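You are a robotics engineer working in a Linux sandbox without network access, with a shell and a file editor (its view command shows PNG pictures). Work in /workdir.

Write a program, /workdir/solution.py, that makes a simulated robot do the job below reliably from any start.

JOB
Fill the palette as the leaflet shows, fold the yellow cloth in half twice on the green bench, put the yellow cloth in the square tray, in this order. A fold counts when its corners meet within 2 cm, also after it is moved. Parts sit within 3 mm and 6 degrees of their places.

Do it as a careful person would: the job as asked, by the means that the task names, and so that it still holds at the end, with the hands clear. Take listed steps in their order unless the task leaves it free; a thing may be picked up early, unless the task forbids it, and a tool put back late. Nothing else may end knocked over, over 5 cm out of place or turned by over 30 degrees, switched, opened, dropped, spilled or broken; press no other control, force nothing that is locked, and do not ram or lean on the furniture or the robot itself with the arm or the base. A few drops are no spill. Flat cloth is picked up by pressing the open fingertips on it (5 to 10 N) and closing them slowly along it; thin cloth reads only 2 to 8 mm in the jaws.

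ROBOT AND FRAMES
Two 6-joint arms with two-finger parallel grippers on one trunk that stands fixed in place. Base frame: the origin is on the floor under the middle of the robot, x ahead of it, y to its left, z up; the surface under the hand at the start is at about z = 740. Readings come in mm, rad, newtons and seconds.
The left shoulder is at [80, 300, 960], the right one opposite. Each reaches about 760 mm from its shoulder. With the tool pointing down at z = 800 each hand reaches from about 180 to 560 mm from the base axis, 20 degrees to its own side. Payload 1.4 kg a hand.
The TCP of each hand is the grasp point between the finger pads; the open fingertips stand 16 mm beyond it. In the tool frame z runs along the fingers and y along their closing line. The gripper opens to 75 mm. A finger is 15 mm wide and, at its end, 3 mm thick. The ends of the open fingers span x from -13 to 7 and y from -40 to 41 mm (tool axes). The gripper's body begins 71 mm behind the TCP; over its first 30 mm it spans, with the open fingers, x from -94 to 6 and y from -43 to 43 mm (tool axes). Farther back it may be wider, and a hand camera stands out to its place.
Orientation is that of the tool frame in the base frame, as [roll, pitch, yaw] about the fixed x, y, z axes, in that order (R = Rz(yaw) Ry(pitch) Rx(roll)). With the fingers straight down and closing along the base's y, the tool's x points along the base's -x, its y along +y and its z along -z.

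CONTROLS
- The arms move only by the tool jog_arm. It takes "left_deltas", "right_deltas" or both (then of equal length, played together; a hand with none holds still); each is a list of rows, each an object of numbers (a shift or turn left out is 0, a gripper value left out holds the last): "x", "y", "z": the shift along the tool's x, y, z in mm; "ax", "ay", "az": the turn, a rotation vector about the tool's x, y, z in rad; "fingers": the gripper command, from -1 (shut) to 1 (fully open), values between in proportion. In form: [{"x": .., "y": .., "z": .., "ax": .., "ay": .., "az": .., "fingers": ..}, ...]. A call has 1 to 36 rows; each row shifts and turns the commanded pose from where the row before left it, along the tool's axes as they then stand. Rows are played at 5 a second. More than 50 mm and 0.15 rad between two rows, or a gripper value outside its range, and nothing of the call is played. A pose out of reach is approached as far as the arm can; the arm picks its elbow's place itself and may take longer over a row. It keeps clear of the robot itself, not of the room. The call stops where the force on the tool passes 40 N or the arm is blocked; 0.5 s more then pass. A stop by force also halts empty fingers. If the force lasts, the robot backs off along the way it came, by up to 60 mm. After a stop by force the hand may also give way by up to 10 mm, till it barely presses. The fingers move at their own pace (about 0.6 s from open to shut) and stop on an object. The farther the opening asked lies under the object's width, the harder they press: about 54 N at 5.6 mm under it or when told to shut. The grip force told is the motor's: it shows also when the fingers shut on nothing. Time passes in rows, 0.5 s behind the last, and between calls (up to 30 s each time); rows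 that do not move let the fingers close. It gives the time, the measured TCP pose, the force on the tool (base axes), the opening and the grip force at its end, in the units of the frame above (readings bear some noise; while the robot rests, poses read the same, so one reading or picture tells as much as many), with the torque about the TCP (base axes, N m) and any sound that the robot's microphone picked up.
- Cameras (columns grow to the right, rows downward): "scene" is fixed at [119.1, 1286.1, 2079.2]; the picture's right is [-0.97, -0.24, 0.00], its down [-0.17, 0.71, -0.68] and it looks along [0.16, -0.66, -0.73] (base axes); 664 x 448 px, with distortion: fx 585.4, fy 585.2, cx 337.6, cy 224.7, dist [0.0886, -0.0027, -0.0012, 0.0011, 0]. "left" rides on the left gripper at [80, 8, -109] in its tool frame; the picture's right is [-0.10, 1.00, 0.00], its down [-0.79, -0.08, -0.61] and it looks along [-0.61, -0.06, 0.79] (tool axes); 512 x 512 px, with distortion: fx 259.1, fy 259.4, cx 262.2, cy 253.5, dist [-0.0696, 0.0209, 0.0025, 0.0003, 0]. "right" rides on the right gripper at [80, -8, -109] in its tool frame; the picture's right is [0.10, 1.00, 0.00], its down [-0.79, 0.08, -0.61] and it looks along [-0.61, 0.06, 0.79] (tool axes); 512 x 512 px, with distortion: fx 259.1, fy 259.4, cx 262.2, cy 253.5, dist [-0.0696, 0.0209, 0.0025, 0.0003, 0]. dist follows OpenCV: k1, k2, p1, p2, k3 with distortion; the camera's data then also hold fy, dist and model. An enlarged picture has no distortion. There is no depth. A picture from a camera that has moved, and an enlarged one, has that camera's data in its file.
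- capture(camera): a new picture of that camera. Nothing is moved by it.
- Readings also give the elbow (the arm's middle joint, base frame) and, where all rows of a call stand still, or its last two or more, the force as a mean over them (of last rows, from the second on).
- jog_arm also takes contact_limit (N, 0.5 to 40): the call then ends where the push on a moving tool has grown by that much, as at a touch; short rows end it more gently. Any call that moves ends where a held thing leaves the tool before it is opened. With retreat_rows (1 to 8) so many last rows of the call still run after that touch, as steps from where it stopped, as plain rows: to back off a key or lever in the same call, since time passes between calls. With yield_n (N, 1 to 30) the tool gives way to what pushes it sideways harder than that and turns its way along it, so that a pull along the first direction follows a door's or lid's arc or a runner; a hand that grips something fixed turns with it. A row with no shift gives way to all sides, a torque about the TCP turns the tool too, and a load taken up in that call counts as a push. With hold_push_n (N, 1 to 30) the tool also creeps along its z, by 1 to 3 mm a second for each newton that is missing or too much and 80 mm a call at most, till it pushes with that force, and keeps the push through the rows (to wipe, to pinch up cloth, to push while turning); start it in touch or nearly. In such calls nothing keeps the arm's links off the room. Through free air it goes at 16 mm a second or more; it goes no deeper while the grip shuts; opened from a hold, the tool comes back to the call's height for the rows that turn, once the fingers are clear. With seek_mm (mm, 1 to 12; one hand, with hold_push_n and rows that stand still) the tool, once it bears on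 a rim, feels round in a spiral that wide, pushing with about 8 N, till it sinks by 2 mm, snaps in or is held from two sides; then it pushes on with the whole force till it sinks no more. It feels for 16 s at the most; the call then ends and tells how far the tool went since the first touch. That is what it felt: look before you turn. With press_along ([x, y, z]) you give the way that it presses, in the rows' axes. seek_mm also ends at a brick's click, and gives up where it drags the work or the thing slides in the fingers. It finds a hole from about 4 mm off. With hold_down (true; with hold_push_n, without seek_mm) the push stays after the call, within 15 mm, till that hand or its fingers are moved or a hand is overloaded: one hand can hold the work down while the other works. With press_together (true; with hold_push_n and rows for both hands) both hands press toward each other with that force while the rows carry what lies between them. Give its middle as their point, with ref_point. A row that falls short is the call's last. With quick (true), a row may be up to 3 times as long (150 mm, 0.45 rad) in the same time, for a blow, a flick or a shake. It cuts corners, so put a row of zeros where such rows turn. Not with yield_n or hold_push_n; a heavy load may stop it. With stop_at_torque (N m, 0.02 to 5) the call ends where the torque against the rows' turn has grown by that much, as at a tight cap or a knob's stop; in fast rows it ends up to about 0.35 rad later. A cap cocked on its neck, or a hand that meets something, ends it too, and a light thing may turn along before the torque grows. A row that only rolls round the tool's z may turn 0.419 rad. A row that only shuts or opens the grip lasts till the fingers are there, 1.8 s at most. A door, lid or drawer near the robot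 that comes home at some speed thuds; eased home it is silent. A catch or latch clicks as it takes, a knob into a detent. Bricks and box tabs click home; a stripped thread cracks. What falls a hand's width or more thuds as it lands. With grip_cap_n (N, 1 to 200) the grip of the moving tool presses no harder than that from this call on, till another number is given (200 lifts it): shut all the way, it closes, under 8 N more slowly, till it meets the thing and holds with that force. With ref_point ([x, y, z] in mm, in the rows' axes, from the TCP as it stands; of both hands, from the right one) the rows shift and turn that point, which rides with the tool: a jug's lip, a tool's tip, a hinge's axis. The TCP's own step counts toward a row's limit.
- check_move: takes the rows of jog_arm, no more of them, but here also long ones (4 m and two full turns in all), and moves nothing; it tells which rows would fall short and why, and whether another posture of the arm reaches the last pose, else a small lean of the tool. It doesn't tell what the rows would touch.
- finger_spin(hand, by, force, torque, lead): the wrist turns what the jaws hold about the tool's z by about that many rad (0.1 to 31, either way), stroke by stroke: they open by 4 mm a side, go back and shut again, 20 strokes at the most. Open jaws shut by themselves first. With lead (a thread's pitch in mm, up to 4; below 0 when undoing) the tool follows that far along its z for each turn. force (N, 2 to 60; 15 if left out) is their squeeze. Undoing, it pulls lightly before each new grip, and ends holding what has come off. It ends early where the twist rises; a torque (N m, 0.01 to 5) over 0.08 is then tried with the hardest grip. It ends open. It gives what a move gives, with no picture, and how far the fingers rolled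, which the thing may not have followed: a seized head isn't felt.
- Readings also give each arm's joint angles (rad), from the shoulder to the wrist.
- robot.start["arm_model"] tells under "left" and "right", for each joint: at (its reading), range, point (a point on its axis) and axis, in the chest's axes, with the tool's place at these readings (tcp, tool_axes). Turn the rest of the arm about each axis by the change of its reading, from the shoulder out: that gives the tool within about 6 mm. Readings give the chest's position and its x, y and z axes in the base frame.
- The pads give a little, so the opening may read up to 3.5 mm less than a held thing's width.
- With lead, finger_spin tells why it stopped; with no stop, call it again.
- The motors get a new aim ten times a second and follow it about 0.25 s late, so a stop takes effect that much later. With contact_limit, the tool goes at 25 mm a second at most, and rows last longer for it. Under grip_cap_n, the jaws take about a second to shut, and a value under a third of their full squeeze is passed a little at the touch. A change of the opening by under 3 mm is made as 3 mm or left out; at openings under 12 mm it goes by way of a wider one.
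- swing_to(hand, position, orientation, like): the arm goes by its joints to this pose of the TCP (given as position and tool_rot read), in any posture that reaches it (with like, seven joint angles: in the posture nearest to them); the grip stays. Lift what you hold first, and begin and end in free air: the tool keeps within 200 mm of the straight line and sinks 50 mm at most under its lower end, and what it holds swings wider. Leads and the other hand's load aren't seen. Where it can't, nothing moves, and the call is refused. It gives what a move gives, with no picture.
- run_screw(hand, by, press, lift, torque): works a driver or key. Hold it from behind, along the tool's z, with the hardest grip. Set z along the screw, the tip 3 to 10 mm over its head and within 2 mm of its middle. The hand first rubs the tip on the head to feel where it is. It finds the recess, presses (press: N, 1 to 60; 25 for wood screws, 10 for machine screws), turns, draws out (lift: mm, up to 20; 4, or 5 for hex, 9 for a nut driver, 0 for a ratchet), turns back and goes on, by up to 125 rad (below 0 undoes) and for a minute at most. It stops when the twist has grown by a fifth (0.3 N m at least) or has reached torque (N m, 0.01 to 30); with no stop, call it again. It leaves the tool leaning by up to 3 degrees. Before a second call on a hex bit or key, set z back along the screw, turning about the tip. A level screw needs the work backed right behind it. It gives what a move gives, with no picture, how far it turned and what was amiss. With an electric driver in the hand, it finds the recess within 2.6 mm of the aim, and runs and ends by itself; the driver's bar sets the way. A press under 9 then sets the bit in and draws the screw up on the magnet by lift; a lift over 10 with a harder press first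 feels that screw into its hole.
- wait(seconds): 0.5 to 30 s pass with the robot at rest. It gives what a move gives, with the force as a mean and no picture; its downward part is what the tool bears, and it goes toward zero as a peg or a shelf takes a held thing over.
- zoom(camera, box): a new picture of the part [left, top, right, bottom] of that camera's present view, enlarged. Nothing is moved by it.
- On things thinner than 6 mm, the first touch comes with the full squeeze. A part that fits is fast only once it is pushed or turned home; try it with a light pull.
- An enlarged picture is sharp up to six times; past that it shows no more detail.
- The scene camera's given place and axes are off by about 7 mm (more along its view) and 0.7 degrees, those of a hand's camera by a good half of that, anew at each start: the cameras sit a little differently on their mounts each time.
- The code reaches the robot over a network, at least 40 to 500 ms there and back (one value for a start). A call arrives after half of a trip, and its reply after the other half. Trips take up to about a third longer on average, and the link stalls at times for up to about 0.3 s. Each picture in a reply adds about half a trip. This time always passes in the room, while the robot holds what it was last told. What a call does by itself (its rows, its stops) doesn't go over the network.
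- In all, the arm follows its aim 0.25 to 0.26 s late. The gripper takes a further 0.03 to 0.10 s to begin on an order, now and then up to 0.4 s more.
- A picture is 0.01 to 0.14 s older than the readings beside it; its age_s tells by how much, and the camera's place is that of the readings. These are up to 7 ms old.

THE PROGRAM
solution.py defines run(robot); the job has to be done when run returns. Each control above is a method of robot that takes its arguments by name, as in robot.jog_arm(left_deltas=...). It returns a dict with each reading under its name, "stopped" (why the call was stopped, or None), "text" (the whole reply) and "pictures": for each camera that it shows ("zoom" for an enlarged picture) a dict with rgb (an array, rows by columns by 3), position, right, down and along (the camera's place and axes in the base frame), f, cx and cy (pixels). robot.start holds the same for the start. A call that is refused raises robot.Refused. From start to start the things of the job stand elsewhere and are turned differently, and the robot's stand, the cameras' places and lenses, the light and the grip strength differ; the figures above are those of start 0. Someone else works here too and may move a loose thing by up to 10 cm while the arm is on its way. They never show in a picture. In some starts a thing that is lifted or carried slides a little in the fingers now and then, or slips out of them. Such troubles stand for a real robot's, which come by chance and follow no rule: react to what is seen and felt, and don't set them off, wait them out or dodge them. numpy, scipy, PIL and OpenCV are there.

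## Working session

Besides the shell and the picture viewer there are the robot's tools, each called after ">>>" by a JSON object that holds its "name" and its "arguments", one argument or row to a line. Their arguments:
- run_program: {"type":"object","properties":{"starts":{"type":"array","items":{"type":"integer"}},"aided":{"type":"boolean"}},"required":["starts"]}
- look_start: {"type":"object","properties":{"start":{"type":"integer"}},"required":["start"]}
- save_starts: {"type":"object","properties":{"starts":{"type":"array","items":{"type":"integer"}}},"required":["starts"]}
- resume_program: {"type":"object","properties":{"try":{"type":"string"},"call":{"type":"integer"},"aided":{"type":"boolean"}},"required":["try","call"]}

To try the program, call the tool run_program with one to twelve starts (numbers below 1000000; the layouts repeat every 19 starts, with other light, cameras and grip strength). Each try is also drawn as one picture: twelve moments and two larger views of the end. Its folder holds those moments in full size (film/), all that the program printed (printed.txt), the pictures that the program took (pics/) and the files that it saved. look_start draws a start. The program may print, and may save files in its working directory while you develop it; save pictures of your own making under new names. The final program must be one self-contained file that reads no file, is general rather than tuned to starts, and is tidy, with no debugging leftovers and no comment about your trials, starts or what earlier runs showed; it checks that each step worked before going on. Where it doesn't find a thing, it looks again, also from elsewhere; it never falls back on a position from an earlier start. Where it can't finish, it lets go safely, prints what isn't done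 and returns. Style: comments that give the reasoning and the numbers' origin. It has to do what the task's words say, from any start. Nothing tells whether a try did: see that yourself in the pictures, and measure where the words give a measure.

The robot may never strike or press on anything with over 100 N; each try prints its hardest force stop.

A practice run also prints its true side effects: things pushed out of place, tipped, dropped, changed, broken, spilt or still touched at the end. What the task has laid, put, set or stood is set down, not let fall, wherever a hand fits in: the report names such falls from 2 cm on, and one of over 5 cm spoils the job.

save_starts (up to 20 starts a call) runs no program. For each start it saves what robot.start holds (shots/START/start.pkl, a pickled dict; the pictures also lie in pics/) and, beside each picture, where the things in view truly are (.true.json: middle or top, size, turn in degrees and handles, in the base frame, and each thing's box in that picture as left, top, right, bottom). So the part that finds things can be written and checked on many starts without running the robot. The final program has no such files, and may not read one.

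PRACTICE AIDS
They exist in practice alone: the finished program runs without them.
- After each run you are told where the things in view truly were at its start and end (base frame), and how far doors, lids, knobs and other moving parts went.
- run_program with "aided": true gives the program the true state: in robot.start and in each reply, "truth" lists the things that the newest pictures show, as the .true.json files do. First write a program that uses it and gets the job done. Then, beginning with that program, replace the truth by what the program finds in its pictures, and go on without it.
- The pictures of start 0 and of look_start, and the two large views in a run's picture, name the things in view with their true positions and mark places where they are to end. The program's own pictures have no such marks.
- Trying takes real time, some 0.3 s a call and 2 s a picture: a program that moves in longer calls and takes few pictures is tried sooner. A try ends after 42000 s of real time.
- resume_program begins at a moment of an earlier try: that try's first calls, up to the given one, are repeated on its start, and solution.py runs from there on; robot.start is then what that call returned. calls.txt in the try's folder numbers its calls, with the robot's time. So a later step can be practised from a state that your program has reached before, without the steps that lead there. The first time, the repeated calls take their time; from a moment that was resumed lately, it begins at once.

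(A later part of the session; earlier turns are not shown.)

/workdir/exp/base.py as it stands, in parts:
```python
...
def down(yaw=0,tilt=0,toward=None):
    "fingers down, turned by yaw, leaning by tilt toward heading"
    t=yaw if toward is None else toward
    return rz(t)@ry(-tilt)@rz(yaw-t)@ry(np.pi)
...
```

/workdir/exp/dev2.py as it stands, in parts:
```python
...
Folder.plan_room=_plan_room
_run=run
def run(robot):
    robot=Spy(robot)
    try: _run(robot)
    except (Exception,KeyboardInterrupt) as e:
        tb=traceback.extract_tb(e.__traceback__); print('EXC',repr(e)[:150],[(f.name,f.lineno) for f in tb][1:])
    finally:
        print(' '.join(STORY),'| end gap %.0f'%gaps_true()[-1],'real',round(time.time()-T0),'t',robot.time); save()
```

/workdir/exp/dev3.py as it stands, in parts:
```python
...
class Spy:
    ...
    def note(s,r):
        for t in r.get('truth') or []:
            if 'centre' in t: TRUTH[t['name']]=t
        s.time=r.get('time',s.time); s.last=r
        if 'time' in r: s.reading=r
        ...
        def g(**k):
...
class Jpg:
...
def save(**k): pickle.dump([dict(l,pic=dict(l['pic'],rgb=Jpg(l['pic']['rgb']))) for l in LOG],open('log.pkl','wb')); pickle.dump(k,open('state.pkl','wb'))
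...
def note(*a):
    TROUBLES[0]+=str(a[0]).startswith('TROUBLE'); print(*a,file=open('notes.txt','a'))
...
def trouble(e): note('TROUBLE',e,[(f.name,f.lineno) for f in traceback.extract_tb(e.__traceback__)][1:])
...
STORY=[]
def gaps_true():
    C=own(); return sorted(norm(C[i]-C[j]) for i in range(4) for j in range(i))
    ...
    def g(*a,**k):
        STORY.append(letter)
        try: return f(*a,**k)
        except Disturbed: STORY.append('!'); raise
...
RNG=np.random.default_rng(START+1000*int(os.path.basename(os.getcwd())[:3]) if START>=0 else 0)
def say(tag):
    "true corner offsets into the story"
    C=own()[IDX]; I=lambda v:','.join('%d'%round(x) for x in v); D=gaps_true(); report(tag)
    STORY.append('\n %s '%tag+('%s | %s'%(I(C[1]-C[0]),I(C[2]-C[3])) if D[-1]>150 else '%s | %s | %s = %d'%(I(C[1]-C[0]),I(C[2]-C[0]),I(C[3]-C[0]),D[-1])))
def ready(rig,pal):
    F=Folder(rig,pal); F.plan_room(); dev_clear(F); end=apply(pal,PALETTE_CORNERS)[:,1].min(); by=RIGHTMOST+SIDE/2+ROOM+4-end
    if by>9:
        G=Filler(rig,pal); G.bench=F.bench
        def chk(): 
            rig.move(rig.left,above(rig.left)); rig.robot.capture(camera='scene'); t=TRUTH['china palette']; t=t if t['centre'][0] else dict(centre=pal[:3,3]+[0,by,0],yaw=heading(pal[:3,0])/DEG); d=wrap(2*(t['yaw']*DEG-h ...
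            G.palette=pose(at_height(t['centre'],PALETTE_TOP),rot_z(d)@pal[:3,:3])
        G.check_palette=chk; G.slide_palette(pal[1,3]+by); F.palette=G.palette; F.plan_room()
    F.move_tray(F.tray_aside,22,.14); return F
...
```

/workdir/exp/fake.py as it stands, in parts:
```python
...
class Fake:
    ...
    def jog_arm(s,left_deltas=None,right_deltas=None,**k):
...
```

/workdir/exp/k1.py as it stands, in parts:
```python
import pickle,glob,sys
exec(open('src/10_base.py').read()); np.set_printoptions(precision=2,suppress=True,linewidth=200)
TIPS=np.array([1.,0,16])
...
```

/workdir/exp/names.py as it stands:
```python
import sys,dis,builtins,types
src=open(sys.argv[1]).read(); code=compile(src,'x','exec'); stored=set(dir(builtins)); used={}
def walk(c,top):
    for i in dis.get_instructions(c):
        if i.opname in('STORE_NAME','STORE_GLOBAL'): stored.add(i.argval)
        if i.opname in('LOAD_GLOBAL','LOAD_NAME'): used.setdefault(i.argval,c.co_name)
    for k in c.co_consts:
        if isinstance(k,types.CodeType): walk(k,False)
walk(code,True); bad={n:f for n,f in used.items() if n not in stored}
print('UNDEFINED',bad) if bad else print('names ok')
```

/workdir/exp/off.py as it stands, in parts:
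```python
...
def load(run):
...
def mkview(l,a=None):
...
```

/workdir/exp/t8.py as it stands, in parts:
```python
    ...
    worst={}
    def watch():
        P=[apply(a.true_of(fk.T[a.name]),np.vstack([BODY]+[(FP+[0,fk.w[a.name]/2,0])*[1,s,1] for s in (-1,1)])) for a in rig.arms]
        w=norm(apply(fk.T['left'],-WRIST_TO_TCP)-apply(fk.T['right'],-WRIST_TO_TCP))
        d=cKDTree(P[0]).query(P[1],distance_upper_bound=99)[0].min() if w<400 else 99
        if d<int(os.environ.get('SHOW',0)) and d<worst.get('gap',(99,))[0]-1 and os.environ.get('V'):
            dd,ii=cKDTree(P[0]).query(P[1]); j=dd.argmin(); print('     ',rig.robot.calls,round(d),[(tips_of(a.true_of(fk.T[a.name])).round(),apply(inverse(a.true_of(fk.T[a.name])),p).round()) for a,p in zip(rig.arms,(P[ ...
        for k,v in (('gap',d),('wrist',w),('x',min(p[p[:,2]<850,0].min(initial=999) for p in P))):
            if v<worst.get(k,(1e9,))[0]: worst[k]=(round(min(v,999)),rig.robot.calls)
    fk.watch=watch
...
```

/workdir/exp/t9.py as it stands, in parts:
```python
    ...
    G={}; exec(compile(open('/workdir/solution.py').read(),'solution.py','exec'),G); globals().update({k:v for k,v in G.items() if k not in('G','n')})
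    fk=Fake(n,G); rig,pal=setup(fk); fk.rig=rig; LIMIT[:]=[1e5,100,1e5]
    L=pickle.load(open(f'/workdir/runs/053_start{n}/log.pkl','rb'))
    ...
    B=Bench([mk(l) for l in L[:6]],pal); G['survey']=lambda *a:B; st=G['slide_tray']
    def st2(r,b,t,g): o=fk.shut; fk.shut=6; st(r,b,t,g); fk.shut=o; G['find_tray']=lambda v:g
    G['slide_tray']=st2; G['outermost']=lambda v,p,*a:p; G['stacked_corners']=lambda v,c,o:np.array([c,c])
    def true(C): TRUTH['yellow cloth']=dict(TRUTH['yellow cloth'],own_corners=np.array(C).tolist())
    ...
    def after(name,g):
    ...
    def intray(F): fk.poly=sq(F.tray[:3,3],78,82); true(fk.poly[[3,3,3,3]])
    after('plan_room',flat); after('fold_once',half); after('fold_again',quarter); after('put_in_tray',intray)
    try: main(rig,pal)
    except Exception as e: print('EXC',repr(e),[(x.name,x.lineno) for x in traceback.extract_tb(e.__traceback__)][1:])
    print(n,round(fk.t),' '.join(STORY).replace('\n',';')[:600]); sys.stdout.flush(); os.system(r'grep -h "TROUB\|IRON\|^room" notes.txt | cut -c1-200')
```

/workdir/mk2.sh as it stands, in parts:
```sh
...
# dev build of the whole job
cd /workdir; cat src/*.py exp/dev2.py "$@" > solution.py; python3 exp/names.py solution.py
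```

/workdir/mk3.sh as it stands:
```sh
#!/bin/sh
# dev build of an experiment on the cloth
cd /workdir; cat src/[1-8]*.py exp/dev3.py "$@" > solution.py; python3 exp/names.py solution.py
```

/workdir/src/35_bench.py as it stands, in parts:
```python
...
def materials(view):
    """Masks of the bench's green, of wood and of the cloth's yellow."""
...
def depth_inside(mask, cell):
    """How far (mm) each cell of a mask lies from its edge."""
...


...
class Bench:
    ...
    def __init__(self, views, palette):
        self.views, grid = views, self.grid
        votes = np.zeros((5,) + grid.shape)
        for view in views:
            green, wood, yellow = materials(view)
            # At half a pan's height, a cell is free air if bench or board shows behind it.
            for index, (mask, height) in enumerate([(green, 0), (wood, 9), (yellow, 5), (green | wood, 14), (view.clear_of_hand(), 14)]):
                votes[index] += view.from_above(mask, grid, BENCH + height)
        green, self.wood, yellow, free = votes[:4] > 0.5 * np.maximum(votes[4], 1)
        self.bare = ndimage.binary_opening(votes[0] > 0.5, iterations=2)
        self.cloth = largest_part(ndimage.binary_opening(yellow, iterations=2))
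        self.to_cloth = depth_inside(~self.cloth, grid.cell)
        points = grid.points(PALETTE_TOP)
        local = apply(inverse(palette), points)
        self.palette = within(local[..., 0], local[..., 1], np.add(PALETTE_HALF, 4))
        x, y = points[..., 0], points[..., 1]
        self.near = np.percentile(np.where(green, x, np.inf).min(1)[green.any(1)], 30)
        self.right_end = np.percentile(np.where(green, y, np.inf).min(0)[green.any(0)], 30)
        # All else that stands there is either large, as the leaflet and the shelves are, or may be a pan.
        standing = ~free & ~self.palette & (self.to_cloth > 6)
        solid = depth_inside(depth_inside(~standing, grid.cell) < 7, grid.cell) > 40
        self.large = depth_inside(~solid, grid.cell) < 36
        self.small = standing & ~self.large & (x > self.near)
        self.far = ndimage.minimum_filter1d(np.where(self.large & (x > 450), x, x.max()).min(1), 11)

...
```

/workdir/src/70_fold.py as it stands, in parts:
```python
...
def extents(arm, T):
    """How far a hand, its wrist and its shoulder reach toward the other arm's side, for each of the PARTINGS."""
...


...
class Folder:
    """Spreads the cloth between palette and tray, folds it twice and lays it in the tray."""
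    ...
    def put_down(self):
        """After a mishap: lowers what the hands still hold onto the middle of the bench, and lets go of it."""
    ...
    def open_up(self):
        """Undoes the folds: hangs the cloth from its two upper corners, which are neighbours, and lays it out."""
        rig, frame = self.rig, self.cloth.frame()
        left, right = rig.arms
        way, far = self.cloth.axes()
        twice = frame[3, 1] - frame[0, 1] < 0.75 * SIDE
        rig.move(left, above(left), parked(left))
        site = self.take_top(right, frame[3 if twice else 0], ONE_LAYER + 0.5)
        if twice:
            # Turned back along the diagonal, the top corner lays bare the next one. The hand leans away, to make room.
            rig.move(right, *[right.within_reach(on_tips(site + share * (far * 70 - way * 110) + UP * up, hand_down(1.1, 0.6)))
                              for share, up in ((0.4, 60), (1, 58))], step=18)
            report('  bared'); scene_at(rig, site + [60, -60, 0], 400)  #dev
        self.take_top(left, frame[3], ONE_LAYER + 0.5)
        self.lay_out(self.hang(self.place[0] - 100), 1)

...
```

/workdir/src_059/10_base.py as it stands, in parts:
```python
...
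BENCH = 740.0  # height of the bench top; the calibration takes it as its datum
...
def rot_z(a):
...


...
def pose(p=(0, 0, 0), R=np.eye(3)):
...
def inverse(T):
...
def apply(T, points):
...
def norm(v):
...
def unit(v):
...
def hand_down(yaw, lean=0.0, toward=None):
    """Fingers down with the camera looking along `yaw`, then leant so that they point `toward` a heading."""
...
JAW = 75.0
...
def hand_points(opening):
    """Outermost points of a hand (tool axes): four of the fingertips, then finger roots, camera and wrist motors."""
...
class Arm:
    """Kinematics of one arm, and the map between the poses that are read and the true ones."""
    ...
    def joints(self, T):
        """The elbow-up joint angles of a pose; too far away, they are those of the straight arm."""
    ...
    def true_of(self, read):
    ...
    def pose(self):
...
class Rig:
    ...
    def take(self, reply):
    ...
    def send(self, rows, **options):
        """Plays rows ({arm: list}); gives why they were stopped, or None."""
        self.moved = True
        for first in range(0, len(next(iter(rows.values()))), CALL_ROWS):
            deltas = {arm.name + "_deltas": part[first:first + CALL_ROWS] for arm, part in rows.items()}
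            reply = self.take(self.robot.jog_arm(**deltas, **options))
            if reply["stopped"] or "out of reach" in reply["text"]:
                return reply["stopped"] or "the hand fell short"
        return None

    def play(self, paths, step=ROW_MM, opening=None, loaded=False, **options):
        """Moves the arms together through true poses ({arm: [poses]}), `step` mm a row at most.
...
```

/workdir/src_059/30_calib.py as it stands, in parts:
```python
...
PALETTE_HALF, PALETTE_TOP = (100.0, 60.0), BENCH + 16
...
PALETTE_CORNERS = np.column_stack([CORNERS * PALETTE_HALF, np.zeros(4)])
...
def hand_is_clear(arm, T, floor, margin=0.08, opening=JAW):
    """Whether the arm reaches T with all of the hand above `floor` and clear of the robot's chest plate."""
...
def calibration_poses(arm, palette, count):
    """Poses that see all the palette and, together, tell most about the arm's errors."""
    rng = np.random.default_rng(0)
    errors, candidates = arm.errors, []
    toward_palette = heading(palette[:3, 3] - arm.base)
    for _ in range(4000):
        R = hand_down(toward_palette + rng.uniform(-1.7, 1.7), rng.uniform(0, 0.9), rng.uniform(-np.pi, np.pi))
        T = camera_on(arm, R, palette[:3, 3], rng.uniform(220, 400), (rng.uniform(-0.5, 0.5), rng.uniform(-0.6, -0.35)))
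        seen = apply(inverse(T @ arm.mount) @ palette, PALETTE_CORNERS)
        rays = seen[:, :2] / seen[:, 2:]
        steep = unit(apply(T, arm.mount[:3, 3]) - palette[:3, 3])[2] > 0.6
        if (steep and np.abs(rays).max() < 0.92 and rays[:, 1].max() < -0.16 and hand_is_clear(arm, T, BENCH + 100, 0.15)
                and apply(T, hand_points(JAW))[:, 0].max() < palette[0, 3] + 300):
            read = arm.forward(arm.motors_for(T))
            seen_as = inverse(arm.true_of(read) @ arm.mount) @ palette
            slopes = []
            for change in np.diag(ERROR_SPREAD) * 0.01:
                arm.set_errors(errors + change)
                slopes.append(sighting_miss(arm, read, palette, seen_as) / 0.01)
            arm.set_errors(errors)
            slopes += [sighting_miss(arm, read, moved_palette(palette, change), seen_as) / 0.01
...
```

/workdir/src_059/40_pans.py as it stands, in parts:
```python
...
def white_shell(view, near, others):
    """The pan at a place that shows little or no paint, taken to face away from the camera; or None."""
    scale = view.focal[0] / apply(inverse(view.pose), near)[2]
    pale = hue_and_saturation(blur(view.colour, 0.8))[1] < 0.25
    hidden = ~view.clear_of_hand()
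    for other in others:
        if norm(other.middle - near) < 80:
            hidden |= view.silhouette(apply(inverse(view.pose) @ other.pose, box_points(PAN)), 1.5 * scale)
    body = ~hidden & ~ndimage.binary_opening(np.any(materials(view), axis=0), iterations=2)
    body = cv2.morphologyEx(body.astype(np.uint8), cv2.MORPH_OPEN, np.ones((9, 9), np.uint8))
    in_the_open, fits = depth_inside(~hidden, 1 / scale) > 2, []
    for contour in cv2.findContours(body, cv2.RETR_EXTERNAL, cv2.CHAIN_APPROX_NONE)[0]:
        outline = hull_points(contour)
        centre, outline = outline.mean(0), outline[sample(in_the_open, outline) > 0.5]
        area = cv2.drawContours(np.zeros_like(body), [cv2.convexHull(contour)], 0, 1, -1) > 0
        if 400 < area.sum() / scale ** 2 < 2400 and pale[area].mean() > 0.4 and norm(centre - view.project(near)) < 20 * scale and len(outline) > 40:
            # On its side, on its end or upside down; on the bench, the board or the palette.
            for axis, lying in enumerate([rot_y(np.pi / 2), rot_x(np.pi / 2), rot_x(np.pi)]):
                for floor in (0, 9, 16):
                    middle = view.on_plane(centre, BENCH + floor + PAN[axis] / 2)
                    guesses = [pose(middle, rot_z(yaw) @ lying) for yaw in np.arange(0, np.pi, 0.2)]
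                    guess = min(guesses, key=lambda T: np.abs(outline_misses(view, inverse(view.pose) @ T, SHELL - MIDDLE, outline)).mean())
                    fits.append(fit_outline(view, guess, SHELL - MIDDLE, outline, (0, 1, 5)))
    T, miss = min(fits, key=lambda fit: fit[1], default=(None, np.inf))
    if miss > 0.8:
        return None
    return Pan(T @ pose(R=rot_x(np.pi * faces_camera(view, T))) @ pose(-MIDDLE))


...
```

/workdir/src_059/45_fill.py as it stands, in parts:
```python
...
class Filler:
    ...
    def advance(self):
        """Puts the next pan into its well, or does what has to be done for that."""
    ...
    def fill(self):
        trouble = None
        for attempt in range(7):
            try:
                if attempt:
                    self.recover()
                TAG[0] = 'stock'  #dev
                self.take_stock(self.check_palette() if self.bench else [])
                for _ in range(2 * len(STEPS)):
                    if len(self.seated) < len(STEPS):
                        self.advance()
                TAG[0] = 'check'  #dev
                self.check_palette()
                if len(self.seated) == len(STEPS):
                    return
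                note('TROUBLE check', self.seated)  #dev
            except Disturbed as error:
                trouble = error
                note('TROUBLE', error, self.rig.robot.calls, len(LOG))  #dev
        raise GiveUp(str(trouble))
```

View /workdir/v/a.png

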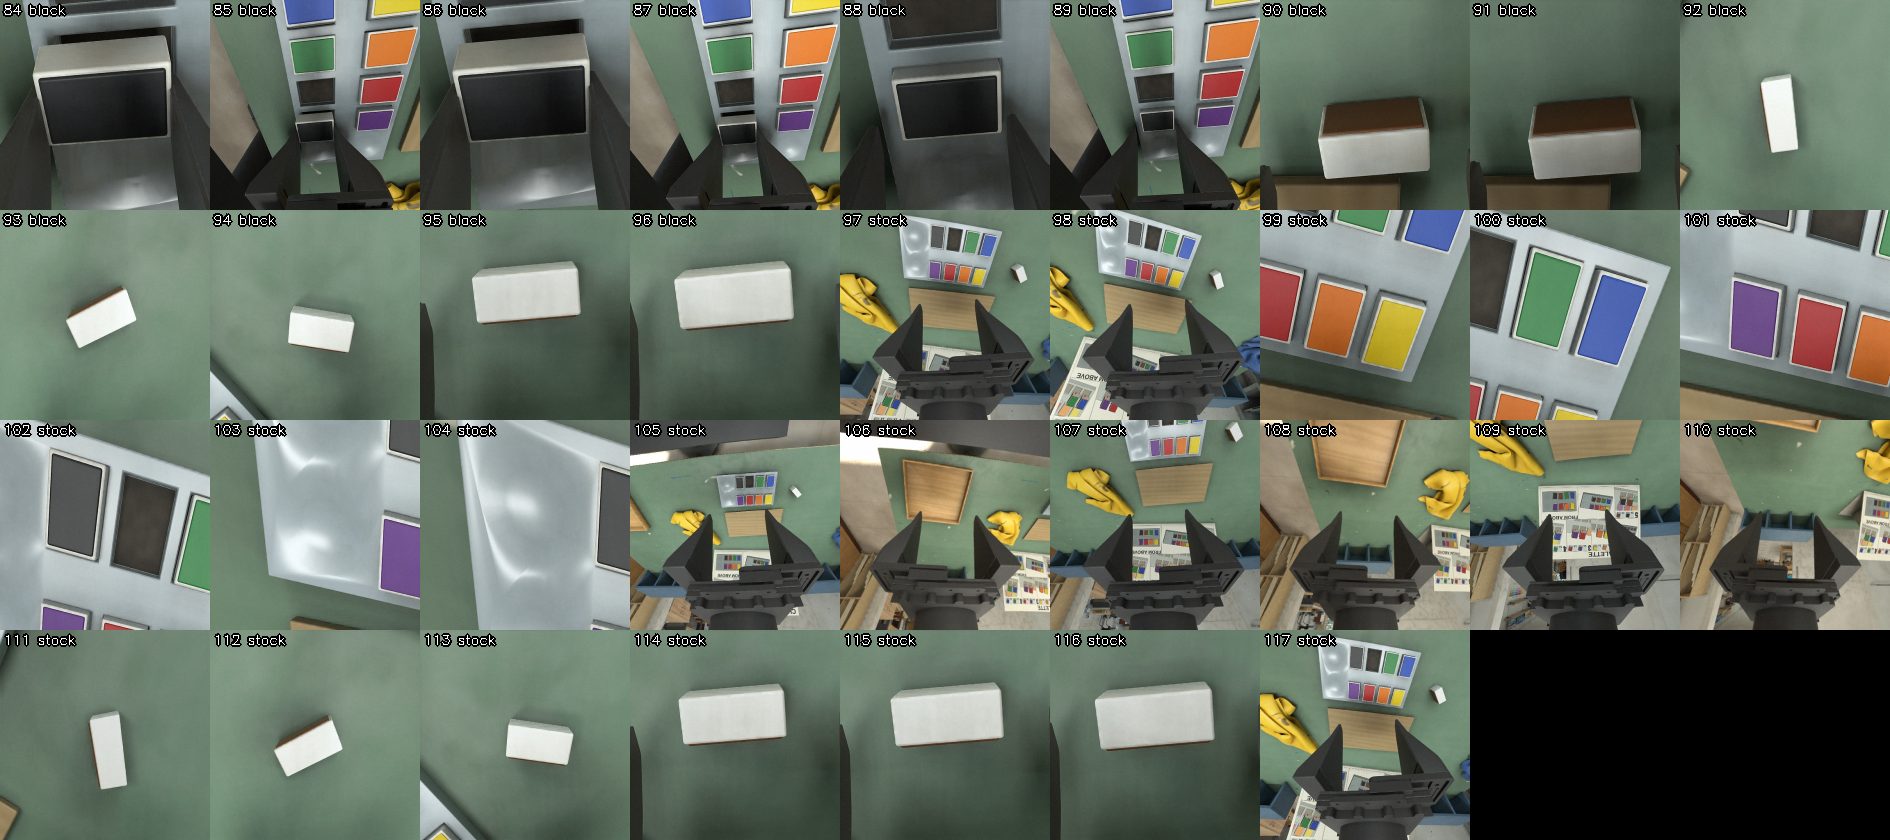

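```bash
cd /workdir; python3 - <<'E'
def sub(f,a,b,n=1):
    s=open(f).read(); assert s.count(a)==n,(f,a,s.count(a)); open(f,'w').write(s.replace(a,b))
P='src/40_pans.py'
sub(P,'''    body = ~hidden & ~ndimage.binary_opening(np.any(materials(view), axis=0), iterations=2)
''','''    green, wood, yellow = materials(view)
    body = ~hidden & ~ndimage.binary_opening(green | wood | yellow, iterations=2)
''')
sub(P,'''            # On its side, on its end or upside down; on the bench, the board or the palette.
''','''            # On its side, on its end or upside down. Its size hardly tells what it lies on: the bench, or the 9 mm board.
            around = depth_inside(~area, 1 / scale) < 6
            on_board = wood[around].sum() / max(1, (wood | green)[around].sum())
''')
sub(P,"for floor in (0, 9, 16):","for floor in [0] * bool(on_board < 0.85) + [9] * bool(on_board > 0.15):")
C='src/30_calib.py'
sub(C,"for _ in range(4000):","for _ in range(25000):  # the right hand gets only one in a thousand of these views of a palette far to the left")
sub(C,"rng.uniform(220, 400)","rng.uniform(220, 430)")
sub(C,'''        seen = apply(inverse(T @ arm.mount) @ palette, PALETTE_CORNERS)
''','''        if not hand_is_clear(arm, T, BENCH + 100, 0.15):
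            continue
        seen = apply(inverse(T @ arm.mount) @ palette, PALETTE_CORNERS)
''')
sub(C,'''        steep = unit(apply(T, arm.mount[:3, 3]) - palette[:3, 3])[2] > 0.6
        if (steep and np.abs(rays).max() < 0.92 and rays[:, 1].max() < -0.16 and hand_is_clear(arm, T, BENCH + 100, 0.15)
                and apply(T, hand_points(JAW))[:, 0].max() < palette[0, 3] + 300):''','''        steep = unit(apply(T, arm.mount[:3, 3]) - palette[:3, 3])[2] > 0.58
        if steep and np.abs(rays).max() < 0.92 and rays[:, 1].max() < -0.16 and apply(T, hand_points(JAW))[:, 0].max() < palette[0, 3] + 300:''')
E
cat > /tmp/c.py <<'E'
exec(open('/workdir/exp/off.py').read())
L,S=load('056_start60')
for i in (90,91,92,93,94,95,96,111,112,113,114,115,116):
    l=L[i]; v=mkview(l); t=[t for k,t in l['truth'].items() if 'brown' in k][0]; c=np.array(t['centre'])
    p=white_shell(v,c,[]); print(i,None if p is None else (p.middle-c,p.pose[:3,2]))
R=Arm('right',_st)
for xy in ((255,420),(260,440),(305,370),(255,320)):
    t=time.time(); P=calibration_poses(R,pose([*xy,PALETTE_TOP],rot_z(-np.pi/2)),7); print(xy,len(P),round(time.time()-t,1),np.ptp([R.joints(T) for T in P],axis=0))
E
python3 /tmp/c.py
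```

```text
90 (array([1. , 0.6, 5. ]), array([ 0.,  0., -1.]))
91 (array([1.5, 1.8, 0. ]), array([ 0.1, -1. , -0. ]))
92 (array([-0.3,  4.4,  0. ]), array([ 0.7, -0.7, -0. ]))
93 (array([-2.8,  5.9,  0. ]), array([-0.7,  0.7,  0. ]))
94 (array([1. , 2.5, 0. ]), array([ 0.7, -0.7, -0. ]))
95 (array([-0.2,  2.4,  0. ]), array([ 0.7, -0.7, -0. ]))
96 (array([-0.1,  2. ,  0. ]), array([ 0.7, -0.7, -0. ]))
111 (array([-0.1,  5.2,  0. ]), array([ 0.7, -0.7, -0. ]))
112 (array([-2.7,  5.9,  0. ]), array([-0.7,  0.7,  0. ]))
113 (array([1.3, 2.5, 0. ]), array([ 0.7, -0.7, -0. ]))
114 (array([-0.4,  2. ,  0. ]), array([ 0.7, -0.7, -0. ]))
115 (array([-0.2,  2.2,  0. ]), array([ 0.7, -0.7, -0. ]))
116 (array([-0.3,  2.1,  0. ]), array([ 0.7, -0.7, -0. ]))
(255, 420) 7 2.8 [0.4 0.4 0.8 1.  0.6 3.1]
(260, 440) 7 2.7 [0.4 0.3 0.7 0.7 0.7 3.2]
(305, 370) 7 3.4 [0.6 0.4 0.9 0.9 1.1 3.2]
(255, 320) 7 2.4 [0.5 0.5 0.9 1.1 0.7 3.1]
```

```bash
cd /workdir; python3 - <<'E'
def sub(f,a,b,n=1):
    s=open(f).read(); assert s.count(a)==n,(f,a,s.count(a)); open(f,'w').write(s.replace(a,b))
sub('src/45_fill.py',"for attempt in range(7):","for attempt in range(11):")
sub('src/10_base.py','''            reply = self.take(self.robot.jog_arm(**deltas, **options))
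''','''            try:
                reply = self.take(self.robot.jog_arm(**deltas, **options))
            except self.robot.Refused as refusal:
                note('TROUBLE refused', refusal)  #dev
                return str(refusal)
''')
s=open('exp/dev3.py').read(); say=s[s.index('def say(tag)'):s.index('def ready(')]
sub('exp/dev2.py','_run=run\n',say+'_run=run\n')
sub('exp/dev2.py',"""print(' '.join(STORY),'| end gap %.0f'%gaps_true()[-1],'real',round(time.time()-T0),'t',robot.time); save()""","""print(' '.join(STORY),file=open('story.txt','w')); print('end gap %.0f'%gaps_true()[-1],'real',round(time.time()-T0),'t',robot.time); save()""")
sub('exp/t9.py',"after('plan_room',flat);","after('plan_room',flat); after('open_up',flat); tt=Folder.take_top\n    def tt2(F,*a): fk.shut=2.2; return tt(F,*a)\n    Folder.take_top=tt2\n   ")
sub('exp/t9.py',"LIMIT[:]=[1e5,100,1e5]","LIMIT[:]=[900,100,1e5]")
sub('exp/t9.py',"except Exception as e: print('EXC'","except BaseException as e: print('EXC'")
sub('exp/t9.py',r'"TROUB\|IRON\|^room"',r'"TROUB\|TOP\|PLOUGH\|^room"')
E
sed -i 's/^    after(.fold_once/    after('"'"'fold_once/' exp/t9.py; sed -n '/def after/,$p' exp/t9.py; cat exp/fake.py
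cat > exp/e43.py <<'E'
# the real loop; after a success the cloth is undone and folded again
LIMIT[:]=[5000,25,3000]
def main(rig,pal):
    F=ready(rig,pal); mishaps=0; force=[False]; g=F.gap_at
    F.gap_at=lambda arm: 999 if force[0] else g(arm)
    while True:
        try:
            force[0]&=F.folded
            if F.advance(mishaps%4==3): STORY.append('\n DONE true %.0f real %d\n'%(gaps_true()[-1],time.time()-T0)); force[0]=True
            mishaps=0
        except Disturbed as e: trouble(e); mishaps+=1; F.put_down()
E
```

```text
    def after(name,g):
        f=getattr(Folder,name)
        def h(F,*a): r=f(F,*a); g(F); return r
        setattr(Folder,name,h)
    def flat(F): fk.poly=sq(F.place,154,154); true(fk.poly); fk.shut=2.2
    def half(F): fk.poly=sq(at_height([F.hem+67,F.place[1]-5],740),78,154); true(fk.poly[[3,3,0,0]]); fk.shut=4; IDX[:]=[0,1,2,3]
    def quarter(F): fk.poly=sq(at_height([F.hem+67,F.place[1]+67],740),78,82); fk.shut=4.5; true(fk.poly[[3,3,3,3]])
    def intray(F): fk.poly=sq(F.tray[:3,3],78,82); true(fk.poly[[3,3,3,3]])
    after('plan_room',flat); after('open_up',flat); tt=Folder.take_top
    def tt2(F,*a): fk.shut=2.2; return tt(F,*a)
    Folder.take_top=tt2
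    after('fold_once',half); after('fold_again',quarter); after('put_in_tray',intray)
    try: main(rig,pal)
    except BaseException as e: print('EXC',repr(e),[(x.name,x.lineno) for x in traceback.extract_tb(e.__traceback__)][1:])
    print(n,round(fk.t),' '.join(STORY).replace('\n',';')[:600]); sys.stdout.flush(); os.system(r'grep -h "TROUB\|TOP\|PLOUGH\|^room" notes.txt | cut -c1-200')
"kinematic stand-in for the robot, with a drawn flat cloth; catches crashes and reach problems offline"
import sys,os,pickle,numpy as np,cv2
from scipy.spatial.transform import Rotation
class Refused(Exception): pass
class Fake:
    Refused=Refused
    def __init__(s,n,G):
        s.G=G; s.start=pickle.load(open(f'/workdir/shots/{n}/start.pkl','rb')); s.t=0; s.T={}; s.w={}; s.mount={}; s.poly=None; s.shut=2.0; s.rig=None
        for a in ('left','right'):
            s.T[a]=G['pose'](s.start[a+'_position'],Rotation.from_euler('xyz',s.start[a+'_tool_rot']).as_matrix()); s.w[a]=75.
            s.mount[a]=G['inverse'](s.T[a])@G['camera_pose'](s.start['pictures'][a])
    def reply(s):
        r=dict(time=s.t,stopped=None,text='',pictures={})
        for a in s.T:
            r[a+'_position']=s.T[a][:3,3].round(1).tolist(); r[a+'_tool_rot']=Rotation.from_matrix(s.T[a][:3,:3]).as_euler('xyz').tolist(); r[a+'_gripper_width']=s.w[a]; r[a+'_ft_force']=[0,0,0]
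        return r
    def wait(s,seconds): s.t+=seconds; return s.reply()
    def jog_arm(s,left_deltas=None,right_deltas=None,**k):
        G=s.G
        if left_deltas and right_deltas: assert len(left_deltas)==len(right_deltas)
        for i in range(len(left_deltas or right_deltas)):
            if i and getattr(s,'watch',None): s.watch()
            for a,r in [(a,rows[i]) for a,rows in (('left',left_deltas),('right',right_deltas)) if rows]:
                p=[r.get(c,0) for c in 'xyz']; v=[r.get('a'+c,0) for c in 'xyz']; q=3 if k.get('quick') else 1; assert np.linalg.norm(p)<=50*q and np.linalg.norm(v)<=.15*q
                s.T[a]=s.T[a]@G['pose'](p,G['rot'](v))
                if 'fingers' in r: s.w[a]=max(s.shut,(r['fingers']+1)/2*75)
        s.t+=0.2*len(left_deltas or right_deltas)+.9; return s.reply()
    def capture(s,camera):
        G=s.G; p=dict(s.start['pictures'][camera]); 
        if camera!='scene':
            C=s.T[camera]@s.mount[camera]; p.update(position=C[:3,3],right=C[:3,0],down=C[:3,1],along=C[:3,2])
            arm=getattr(s.rig,camera); img=np.zeros((512,512,3),'u1'); img[:]=np.array([130,150,125])/arm.white_balance
            if s.poly is not None:
                P=np.vstack([np.linspace(a,b,30) for a,b in zip(s.poly,np.roll(s.poly,-1,0))]); loc=G['apply'](G['inverse'](arm.true_of(s.T[camera])@arm.mount),P)
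                cv2.fillPoly(img,[arm.lens.pixels(loc).clip(-3000,3000).round().astype('i4')],[int(x) for x in (np.array([220,180,40])/arm.white_balance).clip(0,255)])
            p['rgb']=img
        s.t+=.3; return dict(pictures={camera:p},stopped=None,text='')
    def zoom(s,camera,box):
        p=s.capture(camera)['pictures'][camera]; return dict(pictures={'zoom':p},stopped=None,text='')
```

```bash
cd /workdir; python3 - <<'E'
def sub(f,a,b,n=1):
    s=open(f).read(); assert s.count(a)==n,(f,a,s.count(a)); open(f,'w').write(s.replace(a,b))
sub('exp/t9.py',"    try: main(rig,pal)\n","""    gaps={}
    def watch():
        g=-(sum(extents(a,a.true_of(fk.T[a.name])) for a in rig.arms)).min(); gaps[TAG[0]]=min(gaps.get(TAG[0],999),round(g))
    fk.watch=watch
    if os.environ.get('BAD'):
        q=[int(x) for x in os.environ['BAD'].split(',')]; G['stacked_corners']=lambda v,c,o:np.array([c,c+[(q.pop(0) if q else 0),0,0]])
    try: main(rig,pal)
""")
sub('exp/t9.py',"print(n,round(fk.t),","print(n,round(fk.t),gaps,")
E
./mk3.sh exp/e43.py; (BAD=50,50,0,0,0,0,50,50 python3 exp/t9.py 6 &  BAD=0,0,0,0,0,0 python3 exp/t9.py 10; wait)
```

```text
names ok
EXC KeyboardInterrupt('watchdog time') [('main', 2777), ('advance', 2603), ('g', 2706), ('spread', 2261), ('h', 17), ('g', 2706), ('fold_once', 2367), ('iron', 1004), ('send', 264), ('g', 2635)]
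6 900 {'': -30, 'look': 24, 'round0': 45, 'fold1': 24, 'check1': 212, 'open': 26, 'fold2': -9, 'stack': 221, 'tray': 204, 'intray': 102} pans(t0,r0,tr0) pans(t13,r1,tr0) s F1 ; fold1 308,308,0 | -308,308,0 ch[46/49|0] open s F1 ; fold1 308,308,0 | -308,308,0 ch[0/0|0] ch[0/0|0] F2 ; fold2 0,0,0 | 0,0,0 ; iron2 0,0,0 | 0,0,0 st[46/49|0] open s F1 ; fold1 308,308,0 | -308,308,0 ch[0/0|0] ch[0/0|0] F2 ; fold2 0,0,0 | 0,0,0 ; iron2 0,0,0 | 0,0,0 st[0/0|0] T ; tray 0,0,0 | 0,0,0 | 0,0,0 = 0 in[0/0|0] ; DONE true 0 real 9; open s F1
room [449.  42. 740.] end -399
room [449.  42. 740.] end -399
  TOP right [316. -84. 740.] w 2.2 lean 0.0 0.9 held [[47.0, 5.0, 51.0], [47.0, 5.0, 51.0], [-194.0, 196.0, 51.0], [-194.0, 196.0, 51.0]] log 15
  TOP left [316. 158. 740.] w 2.2 lean 0.14 -0.9 held [[51.0, -5.0, 44.0], [51.0, -5.0, 44.0], [-188.0, -196.0, 78.0], [-188.0, -196.0, 78.0]] log 15
  PLOUGH left 36.0 w 4 down [ -3.9  25.6 -27.3] slid [-0.4 18.3  1.1] lean 0.0 0.0 [[0, 0, 0], [0, 0, 0], [0, 0, 0], [0, 0, 0]] corner [-22.2 -55.4] held [[23, -50, -19], [23, -50, -19]]
  PLOUGH right 36.0 w 4 down [  4.1   4.2 -20.5] slid [ 0.6 19.8  0.7] lean 0.2 0.0 [[0, 0, 0], [0, 0, 0], [0, 0, 0], [0, 0, 0]] corner [ 16.  -34.1] held [[125, -50, 8], [125, -50, 8]]
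  TOP right [316. 158. 740.] w 2.2 lean 0.21 0.9 held [[2.0, 46.0, 51.0], [2.0, 46.0, 51.0], [2.0, 46.0, 51.0], [2.0, 46.0, 51.0]] log 45
  TOP left [316. 158. 740.] w 2.2 lean 0.63 -0.9 held [[59.0, -5.0, 17.0], [59.0, -5.0, 17.0], [59.0, -5.0, 17.0], [59.0, -5.0, 17.0]] log 46
  PLOUGH left 36.0 w 4 down [ -3.9  25.6 -27.3] slid [-0.4 18.2  1. ] lean 0.0 0.0 [[0, 0, 0], [0, 0, 0], [0, 0, 0], [0, 0, 0]] corner [-22.2 -55.4] held [[23, -50, -19], [23, -50, -19]]
  PLOUGH right 36.0 w 4 down [  4.1   4.1 -20.5] slid [ 0.6 19.9  0.7] lean 0.2 0.0 [[0, 0, 0], [0, 0, 0], [0, 0, 0], [0, 0, 0]] corner [ 16. -34.] held [[125, -50, 8], [125, -50, 8]]
  PLOUGH left 58.0 w 4.5 down [-10.1  26.3 -33.3] slid [-0.6 29.5  1.6] lean 0.0 0.0 [[0, 0, 0], [0, 0, 0], [0, 0, 0], [0, 0, 0]] corner [-60.  -72.1] held [[61, 96, 2], [61, 96, 2]]
  TOP right [316. -68. 740.] w 2.2 lean 0.0 0.9 held [[-6.0, 46.0, 46.0], [-6.0, 46.0, 46.0], [-6.0, 46.0, 46.0], [-6.0, 46.0, 46.0]] log 95
  TOP left [316. -68. 740.] w 2.2 lean 0.63 -1.2 held [[54.0, -18.0, 15.0], [54.0, -18.0, 15.0], [54.0, -18.0, 15.0], [54.0, -18.0, 15.0]] log 96
EXC KeyboardInterrupt('watchdog time') [('main', 2777), ('advance', 2590), ('<genexpr>', 2590), ('<lambda>', 2773), ('gap_at', 2390), ('look', 2645), ('look', 338), ('rest', 253), ('wait', 244), ('g', 2635)]
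10 901 {'': 62, 'look': 24, 'round0': 38, 'fold1': 24, 'check1': 220, 'fold2': -6, 'stack': 220, 'tray': 203, 'intray': 97, 'open': 29} pans(t0,r0,tr0) pans(t12,r1,tr0) s F1 ; fold1 308,308,0 | -308,308,0 ch[0/0|0] ch[0/0|0] F2 ; fold2 0,0,0 | 0,0,0 ; iron2 0,0,0 | 0,0,0 st[0/0|0] T ; tray 0,0,0 | 0,0,0 | 0,0,0 = 0 in[0/0|0] ; DONE true 0 real 4; open s F1 ; fold1 308,308,0 | -308,308,0 ch[0/0|0] ch[0/0|0] F2 ; fold2 0,0,0 | 0,0,0 ; iron2 0,0,0 | 0,0,0 st[0/0|0] T ; tray 0,0,0 | 0,0,0 | 0,0,0 = 0 in[0/0|0] ; DONE true 0 real 9; open s F1 ; fold1 308,308,0 | -308,308,0 ch[0/0|0]
room [449.  42. 740.] end -447
room [449.  42. 740.] end -447
  PLOUGH left 36.0 w 4 down [ -4.8  24.  -26.9] slid [-1.6 18.3  1.9] lean 0.05 0.0 [[0, 0, 0], [0, 0, 0], [0, 0, 0], [0, 0, 0]] corner [-21.3 -53.8] held [[19, -48, -18], [19, -48, -18]]
  PLOUGH right 36.0 w 4 down [  6.4   7.1 -21.2] slid [ 0.8 19.4  0.8] lean 0.2 0.0 [[0, 0, 0], [0, 0, 0], [0, 0, 0], [0, 0, 0]] corner [ 13.7 -37.1] held [[128, -52, 6], [128, -52, 6]]
  PLOUGH left 58.0 w 4.5 down [ -5.9  21.9 -34.5] slid [-2.5 29.9  2.7] lean 0.0 0.0 [[0, 0, 0], [0, 0, 0], [0, 0, 0], [0, 0, 0]] corner [-64.1 -67.7] held [[63, 100, 2], [63, 100, 2]]
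  TOP right [316. -66. 740.] w 2.2 lean 0.0 0.9 held [[-4.0, 45.0, 46.0], [-4.0, 45.0, 46.0], [-4.0, 45.0, 46.0], [-4.0, 45.0, 46.0]] log 48
  TOP left [316. -66. 740.] w 2.2 lean 0.63 -1.2 held [[52.0, -18.0, 16.0], [52.0, -18.0, 16.0], [52.0, -18.0, 16.0], [52.0, -18.0, 16.0]] log 49
  PLOUGH left 36.0 w 4 down [ -4.8  24.  -26.9] slid [-1.6 18.3  1.9] lean 0.05 0.0 [[0, 0, 0], [0, 0, 0], [0, 0, 0], [0, 0, 0]] corner [-21.3 -53.8] held [[19, -48, -18], [19, -48, -18]]
  PLOUGH right 36.0 w 4 down [  6.4   7.1 -21.2] slid [ 0.8 19.4  0.8] lean 0.2 0.0 [[0, 0, 0], [0, 0, 0], [0, 0, 0], [0, 0, 0]] corner [ 13.7 -37.1] held [[128, -52, 6], [128, -52, 6]]
  PLOUGH left 58.0 w 4.5 down [ -5.9  21.9 -34.5] slid [-2.5 29.9  2.7] lean 0.0 0.0 [[0, 0, 0], [0, 0, 0], [0, 0, 0], [0, 0, 0]] corner [-64.1 -67.7] held [[63, 100, 2], [63, 100, 2]]
  TOP right [316. -66. 740.] w 2.2 lean 0.0 0.9 held [[-4.0, 45.0, 46.0], [-4.0, 45.0, 46.0], [-4.0, 45.0, 46.0], [-4.0, 45.0, 46.0]] log 102
  TOP left [316. -66. 740.] w 2.2 lean 0.63 -1.2 held [[52.0, -18.0, 16.0], [52.0, -18.0, 16.0], [52.0, -18.0, 16.0], [52.0, -18.0, 16.0]] log 103
```

```bash
cd /workdir; python3 - <<'E'
def sub(f,a,b,n=1):
    s=open(f).read(); assert s.count(a)==n,(f,a,s.count(a)); open(f,'w').write(s.replace(a,b))
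sub('src/70_fold.py',"""UP * up, hand_down(1.1, 0.6)))
                              for share, up in ((0.4, 60), (1, 58))], step=18)""","""UP * up, hand_down(1.1, lean)))
                              for share, up, lean in ((0.4, 60, 0.45), (1, 60, 0.85))], step=18)""")
sub('exp/t9.py',"G['find_tray']=lambda v:g\n","G['find_tray']=lambda v:g; fk.poly=apply(g@inverse(t),fk.poly) if norm(fk.poly.mean(0)-t[:3,3])<50 else fk.poly\n")
sub('exp/t9.py',r'\|PLOUGH','')
E
./mk3.sh exp/e43.py; (BAD=0,0,0,0,50,50 python3 exp/t9.py 6 &  BAD=0,0,0,0,0,0 python3 exp/t9.py 14; wait) | cut -c1-330
```

```text
names ok
EXC KeyboardInterrupt('watchdog time') [('main', 2777), ('advance', 2587), ('h', 17), ('g', 2706), ('put_in_tray', 2556), ('plough', 2442), ('move', 317), ('move_both', 312), ('play', 302), ('send', 264), ('g', 2635)]
6 903 {'': -30, 'look': 24, 'round0': 45, 'fold1': 24, 'check1': 212, 'fold2': -9, 'stack': 221, 'open': 28, 'tray': 204, 'intray': 102} pans(t0,r0,tr0) pans(t13,r1,tr0) s F1 ; fold1 308,308,0 | -308,308,0 ch[0/0|0] ch[0/0|0] F2 ; fold2 0,0,0 | 0,0,0 ; iron2 0,0,0 | 0,0,0 st[46/49|0] open s F1 ; fold1 308,308,0 | -308,308,0 ch[0
room [449.  42. 740.] end -399
room [449.  42. 740.] end -399
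  TOP right [316. 158. 740.] w 2.2 lean 0.21 0.9 held [[2.0, 46.0, 51.0], [2.0, 46.0, 51.0], [2.0, 46.0, 51.0], [2.0, 46.0, 51.0]] log 29
  TOP left [316. 158. 740.] w 2.2 lean 0.49 -0.9 held [[58.0, -4.0, 25.0], [58.0, -4.0, 25.0], [58.0, -4.0, 25.0], [58.0, -4.0, 25.0]] log 30
  TOP right [ 336. -214.  745.] w 2.2 lean 0.0 0.9 held [[-108.0, 153.0, 46.0], [-108.0, 153.0, 46.0], [-108.0, 153.0, 46.0], [-108.0, 153.0, 46.0]] log 75
  TOP left [ 336. -214.  745.] w 2.2 lean 0.7 -1.5 held [[160.0, -39.0, -79.0], [160.0, -39.0, -79.0], [160.0, -39.0, -79.0], [160.0, -39.0, -79.0]] log 76
EXC KeyboardInterrupt('watchdog time') [('main', 2777), ('advance', 2591), ('h', 17), ('g', 2706), ('fold_again', 2488), ('plough', 2454), ('pinch', 979), ('press', 972), ('send', 264), ('g', 2635)]
14 901 {'': 208, 'look': 13, 'round0': 46, 'fold1': 13, 'check1': 200, 'fold2': -4, 'stack': 204, 'tray': 222, 'intray': 115, 'open': 37} pans(t0,r0,tr0) s F1 ; fold1 308,308,0 | -308,308,0 ch[0/0|0] ch[0/0|0] F2 ; fold2 0,0,0 | 0,0,0 ; iron2 0,0,0 | 0,0,0 st[0/0|0] T ; tray 0,0,0 | 0,0,0 | 0,0,0 = 0 in[0/0|0] ; DONE true 0 real
room [449.  65. 740.] end -351
  TOP right [ 336. -190.  745.] w 2.2 lean 0.0 0.9 held [[-108.0, 153.0, 46.0], [-108.0, 153.0, 46.0], [-108.0, 153.0, 46.0], [-108.0, 153.0, 46.0]] log 44
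  TOP left [ 336. -190.  745.] w 2.2 lean 0.63 -1.5 held [[167.0, -39.0, -68.0], [167.0, -39.0, -68.0], [167.0, -39.0, -68.0], [167.0, -39.0, -68.0]] log 45
  TOP right [ 336. -190.  745.] w 2.2 lean 0.0 0.9 held [[-108.0, 153.0, 46.0], [-108.0, 153.0, 46.0], [-108.0, 153.0, 46.0], [-108.0, 153.0, 46.0]] log 94
  TOP left [ 336. -190.  745.] w 2.2 lean 0.63 -1.5 held [[167.0, -39.0, -68.0], [167.0, -39.0, -68.0], [167.0, -39.0, -68.0], [167.0, -39.0, -68.0]] log 95
```

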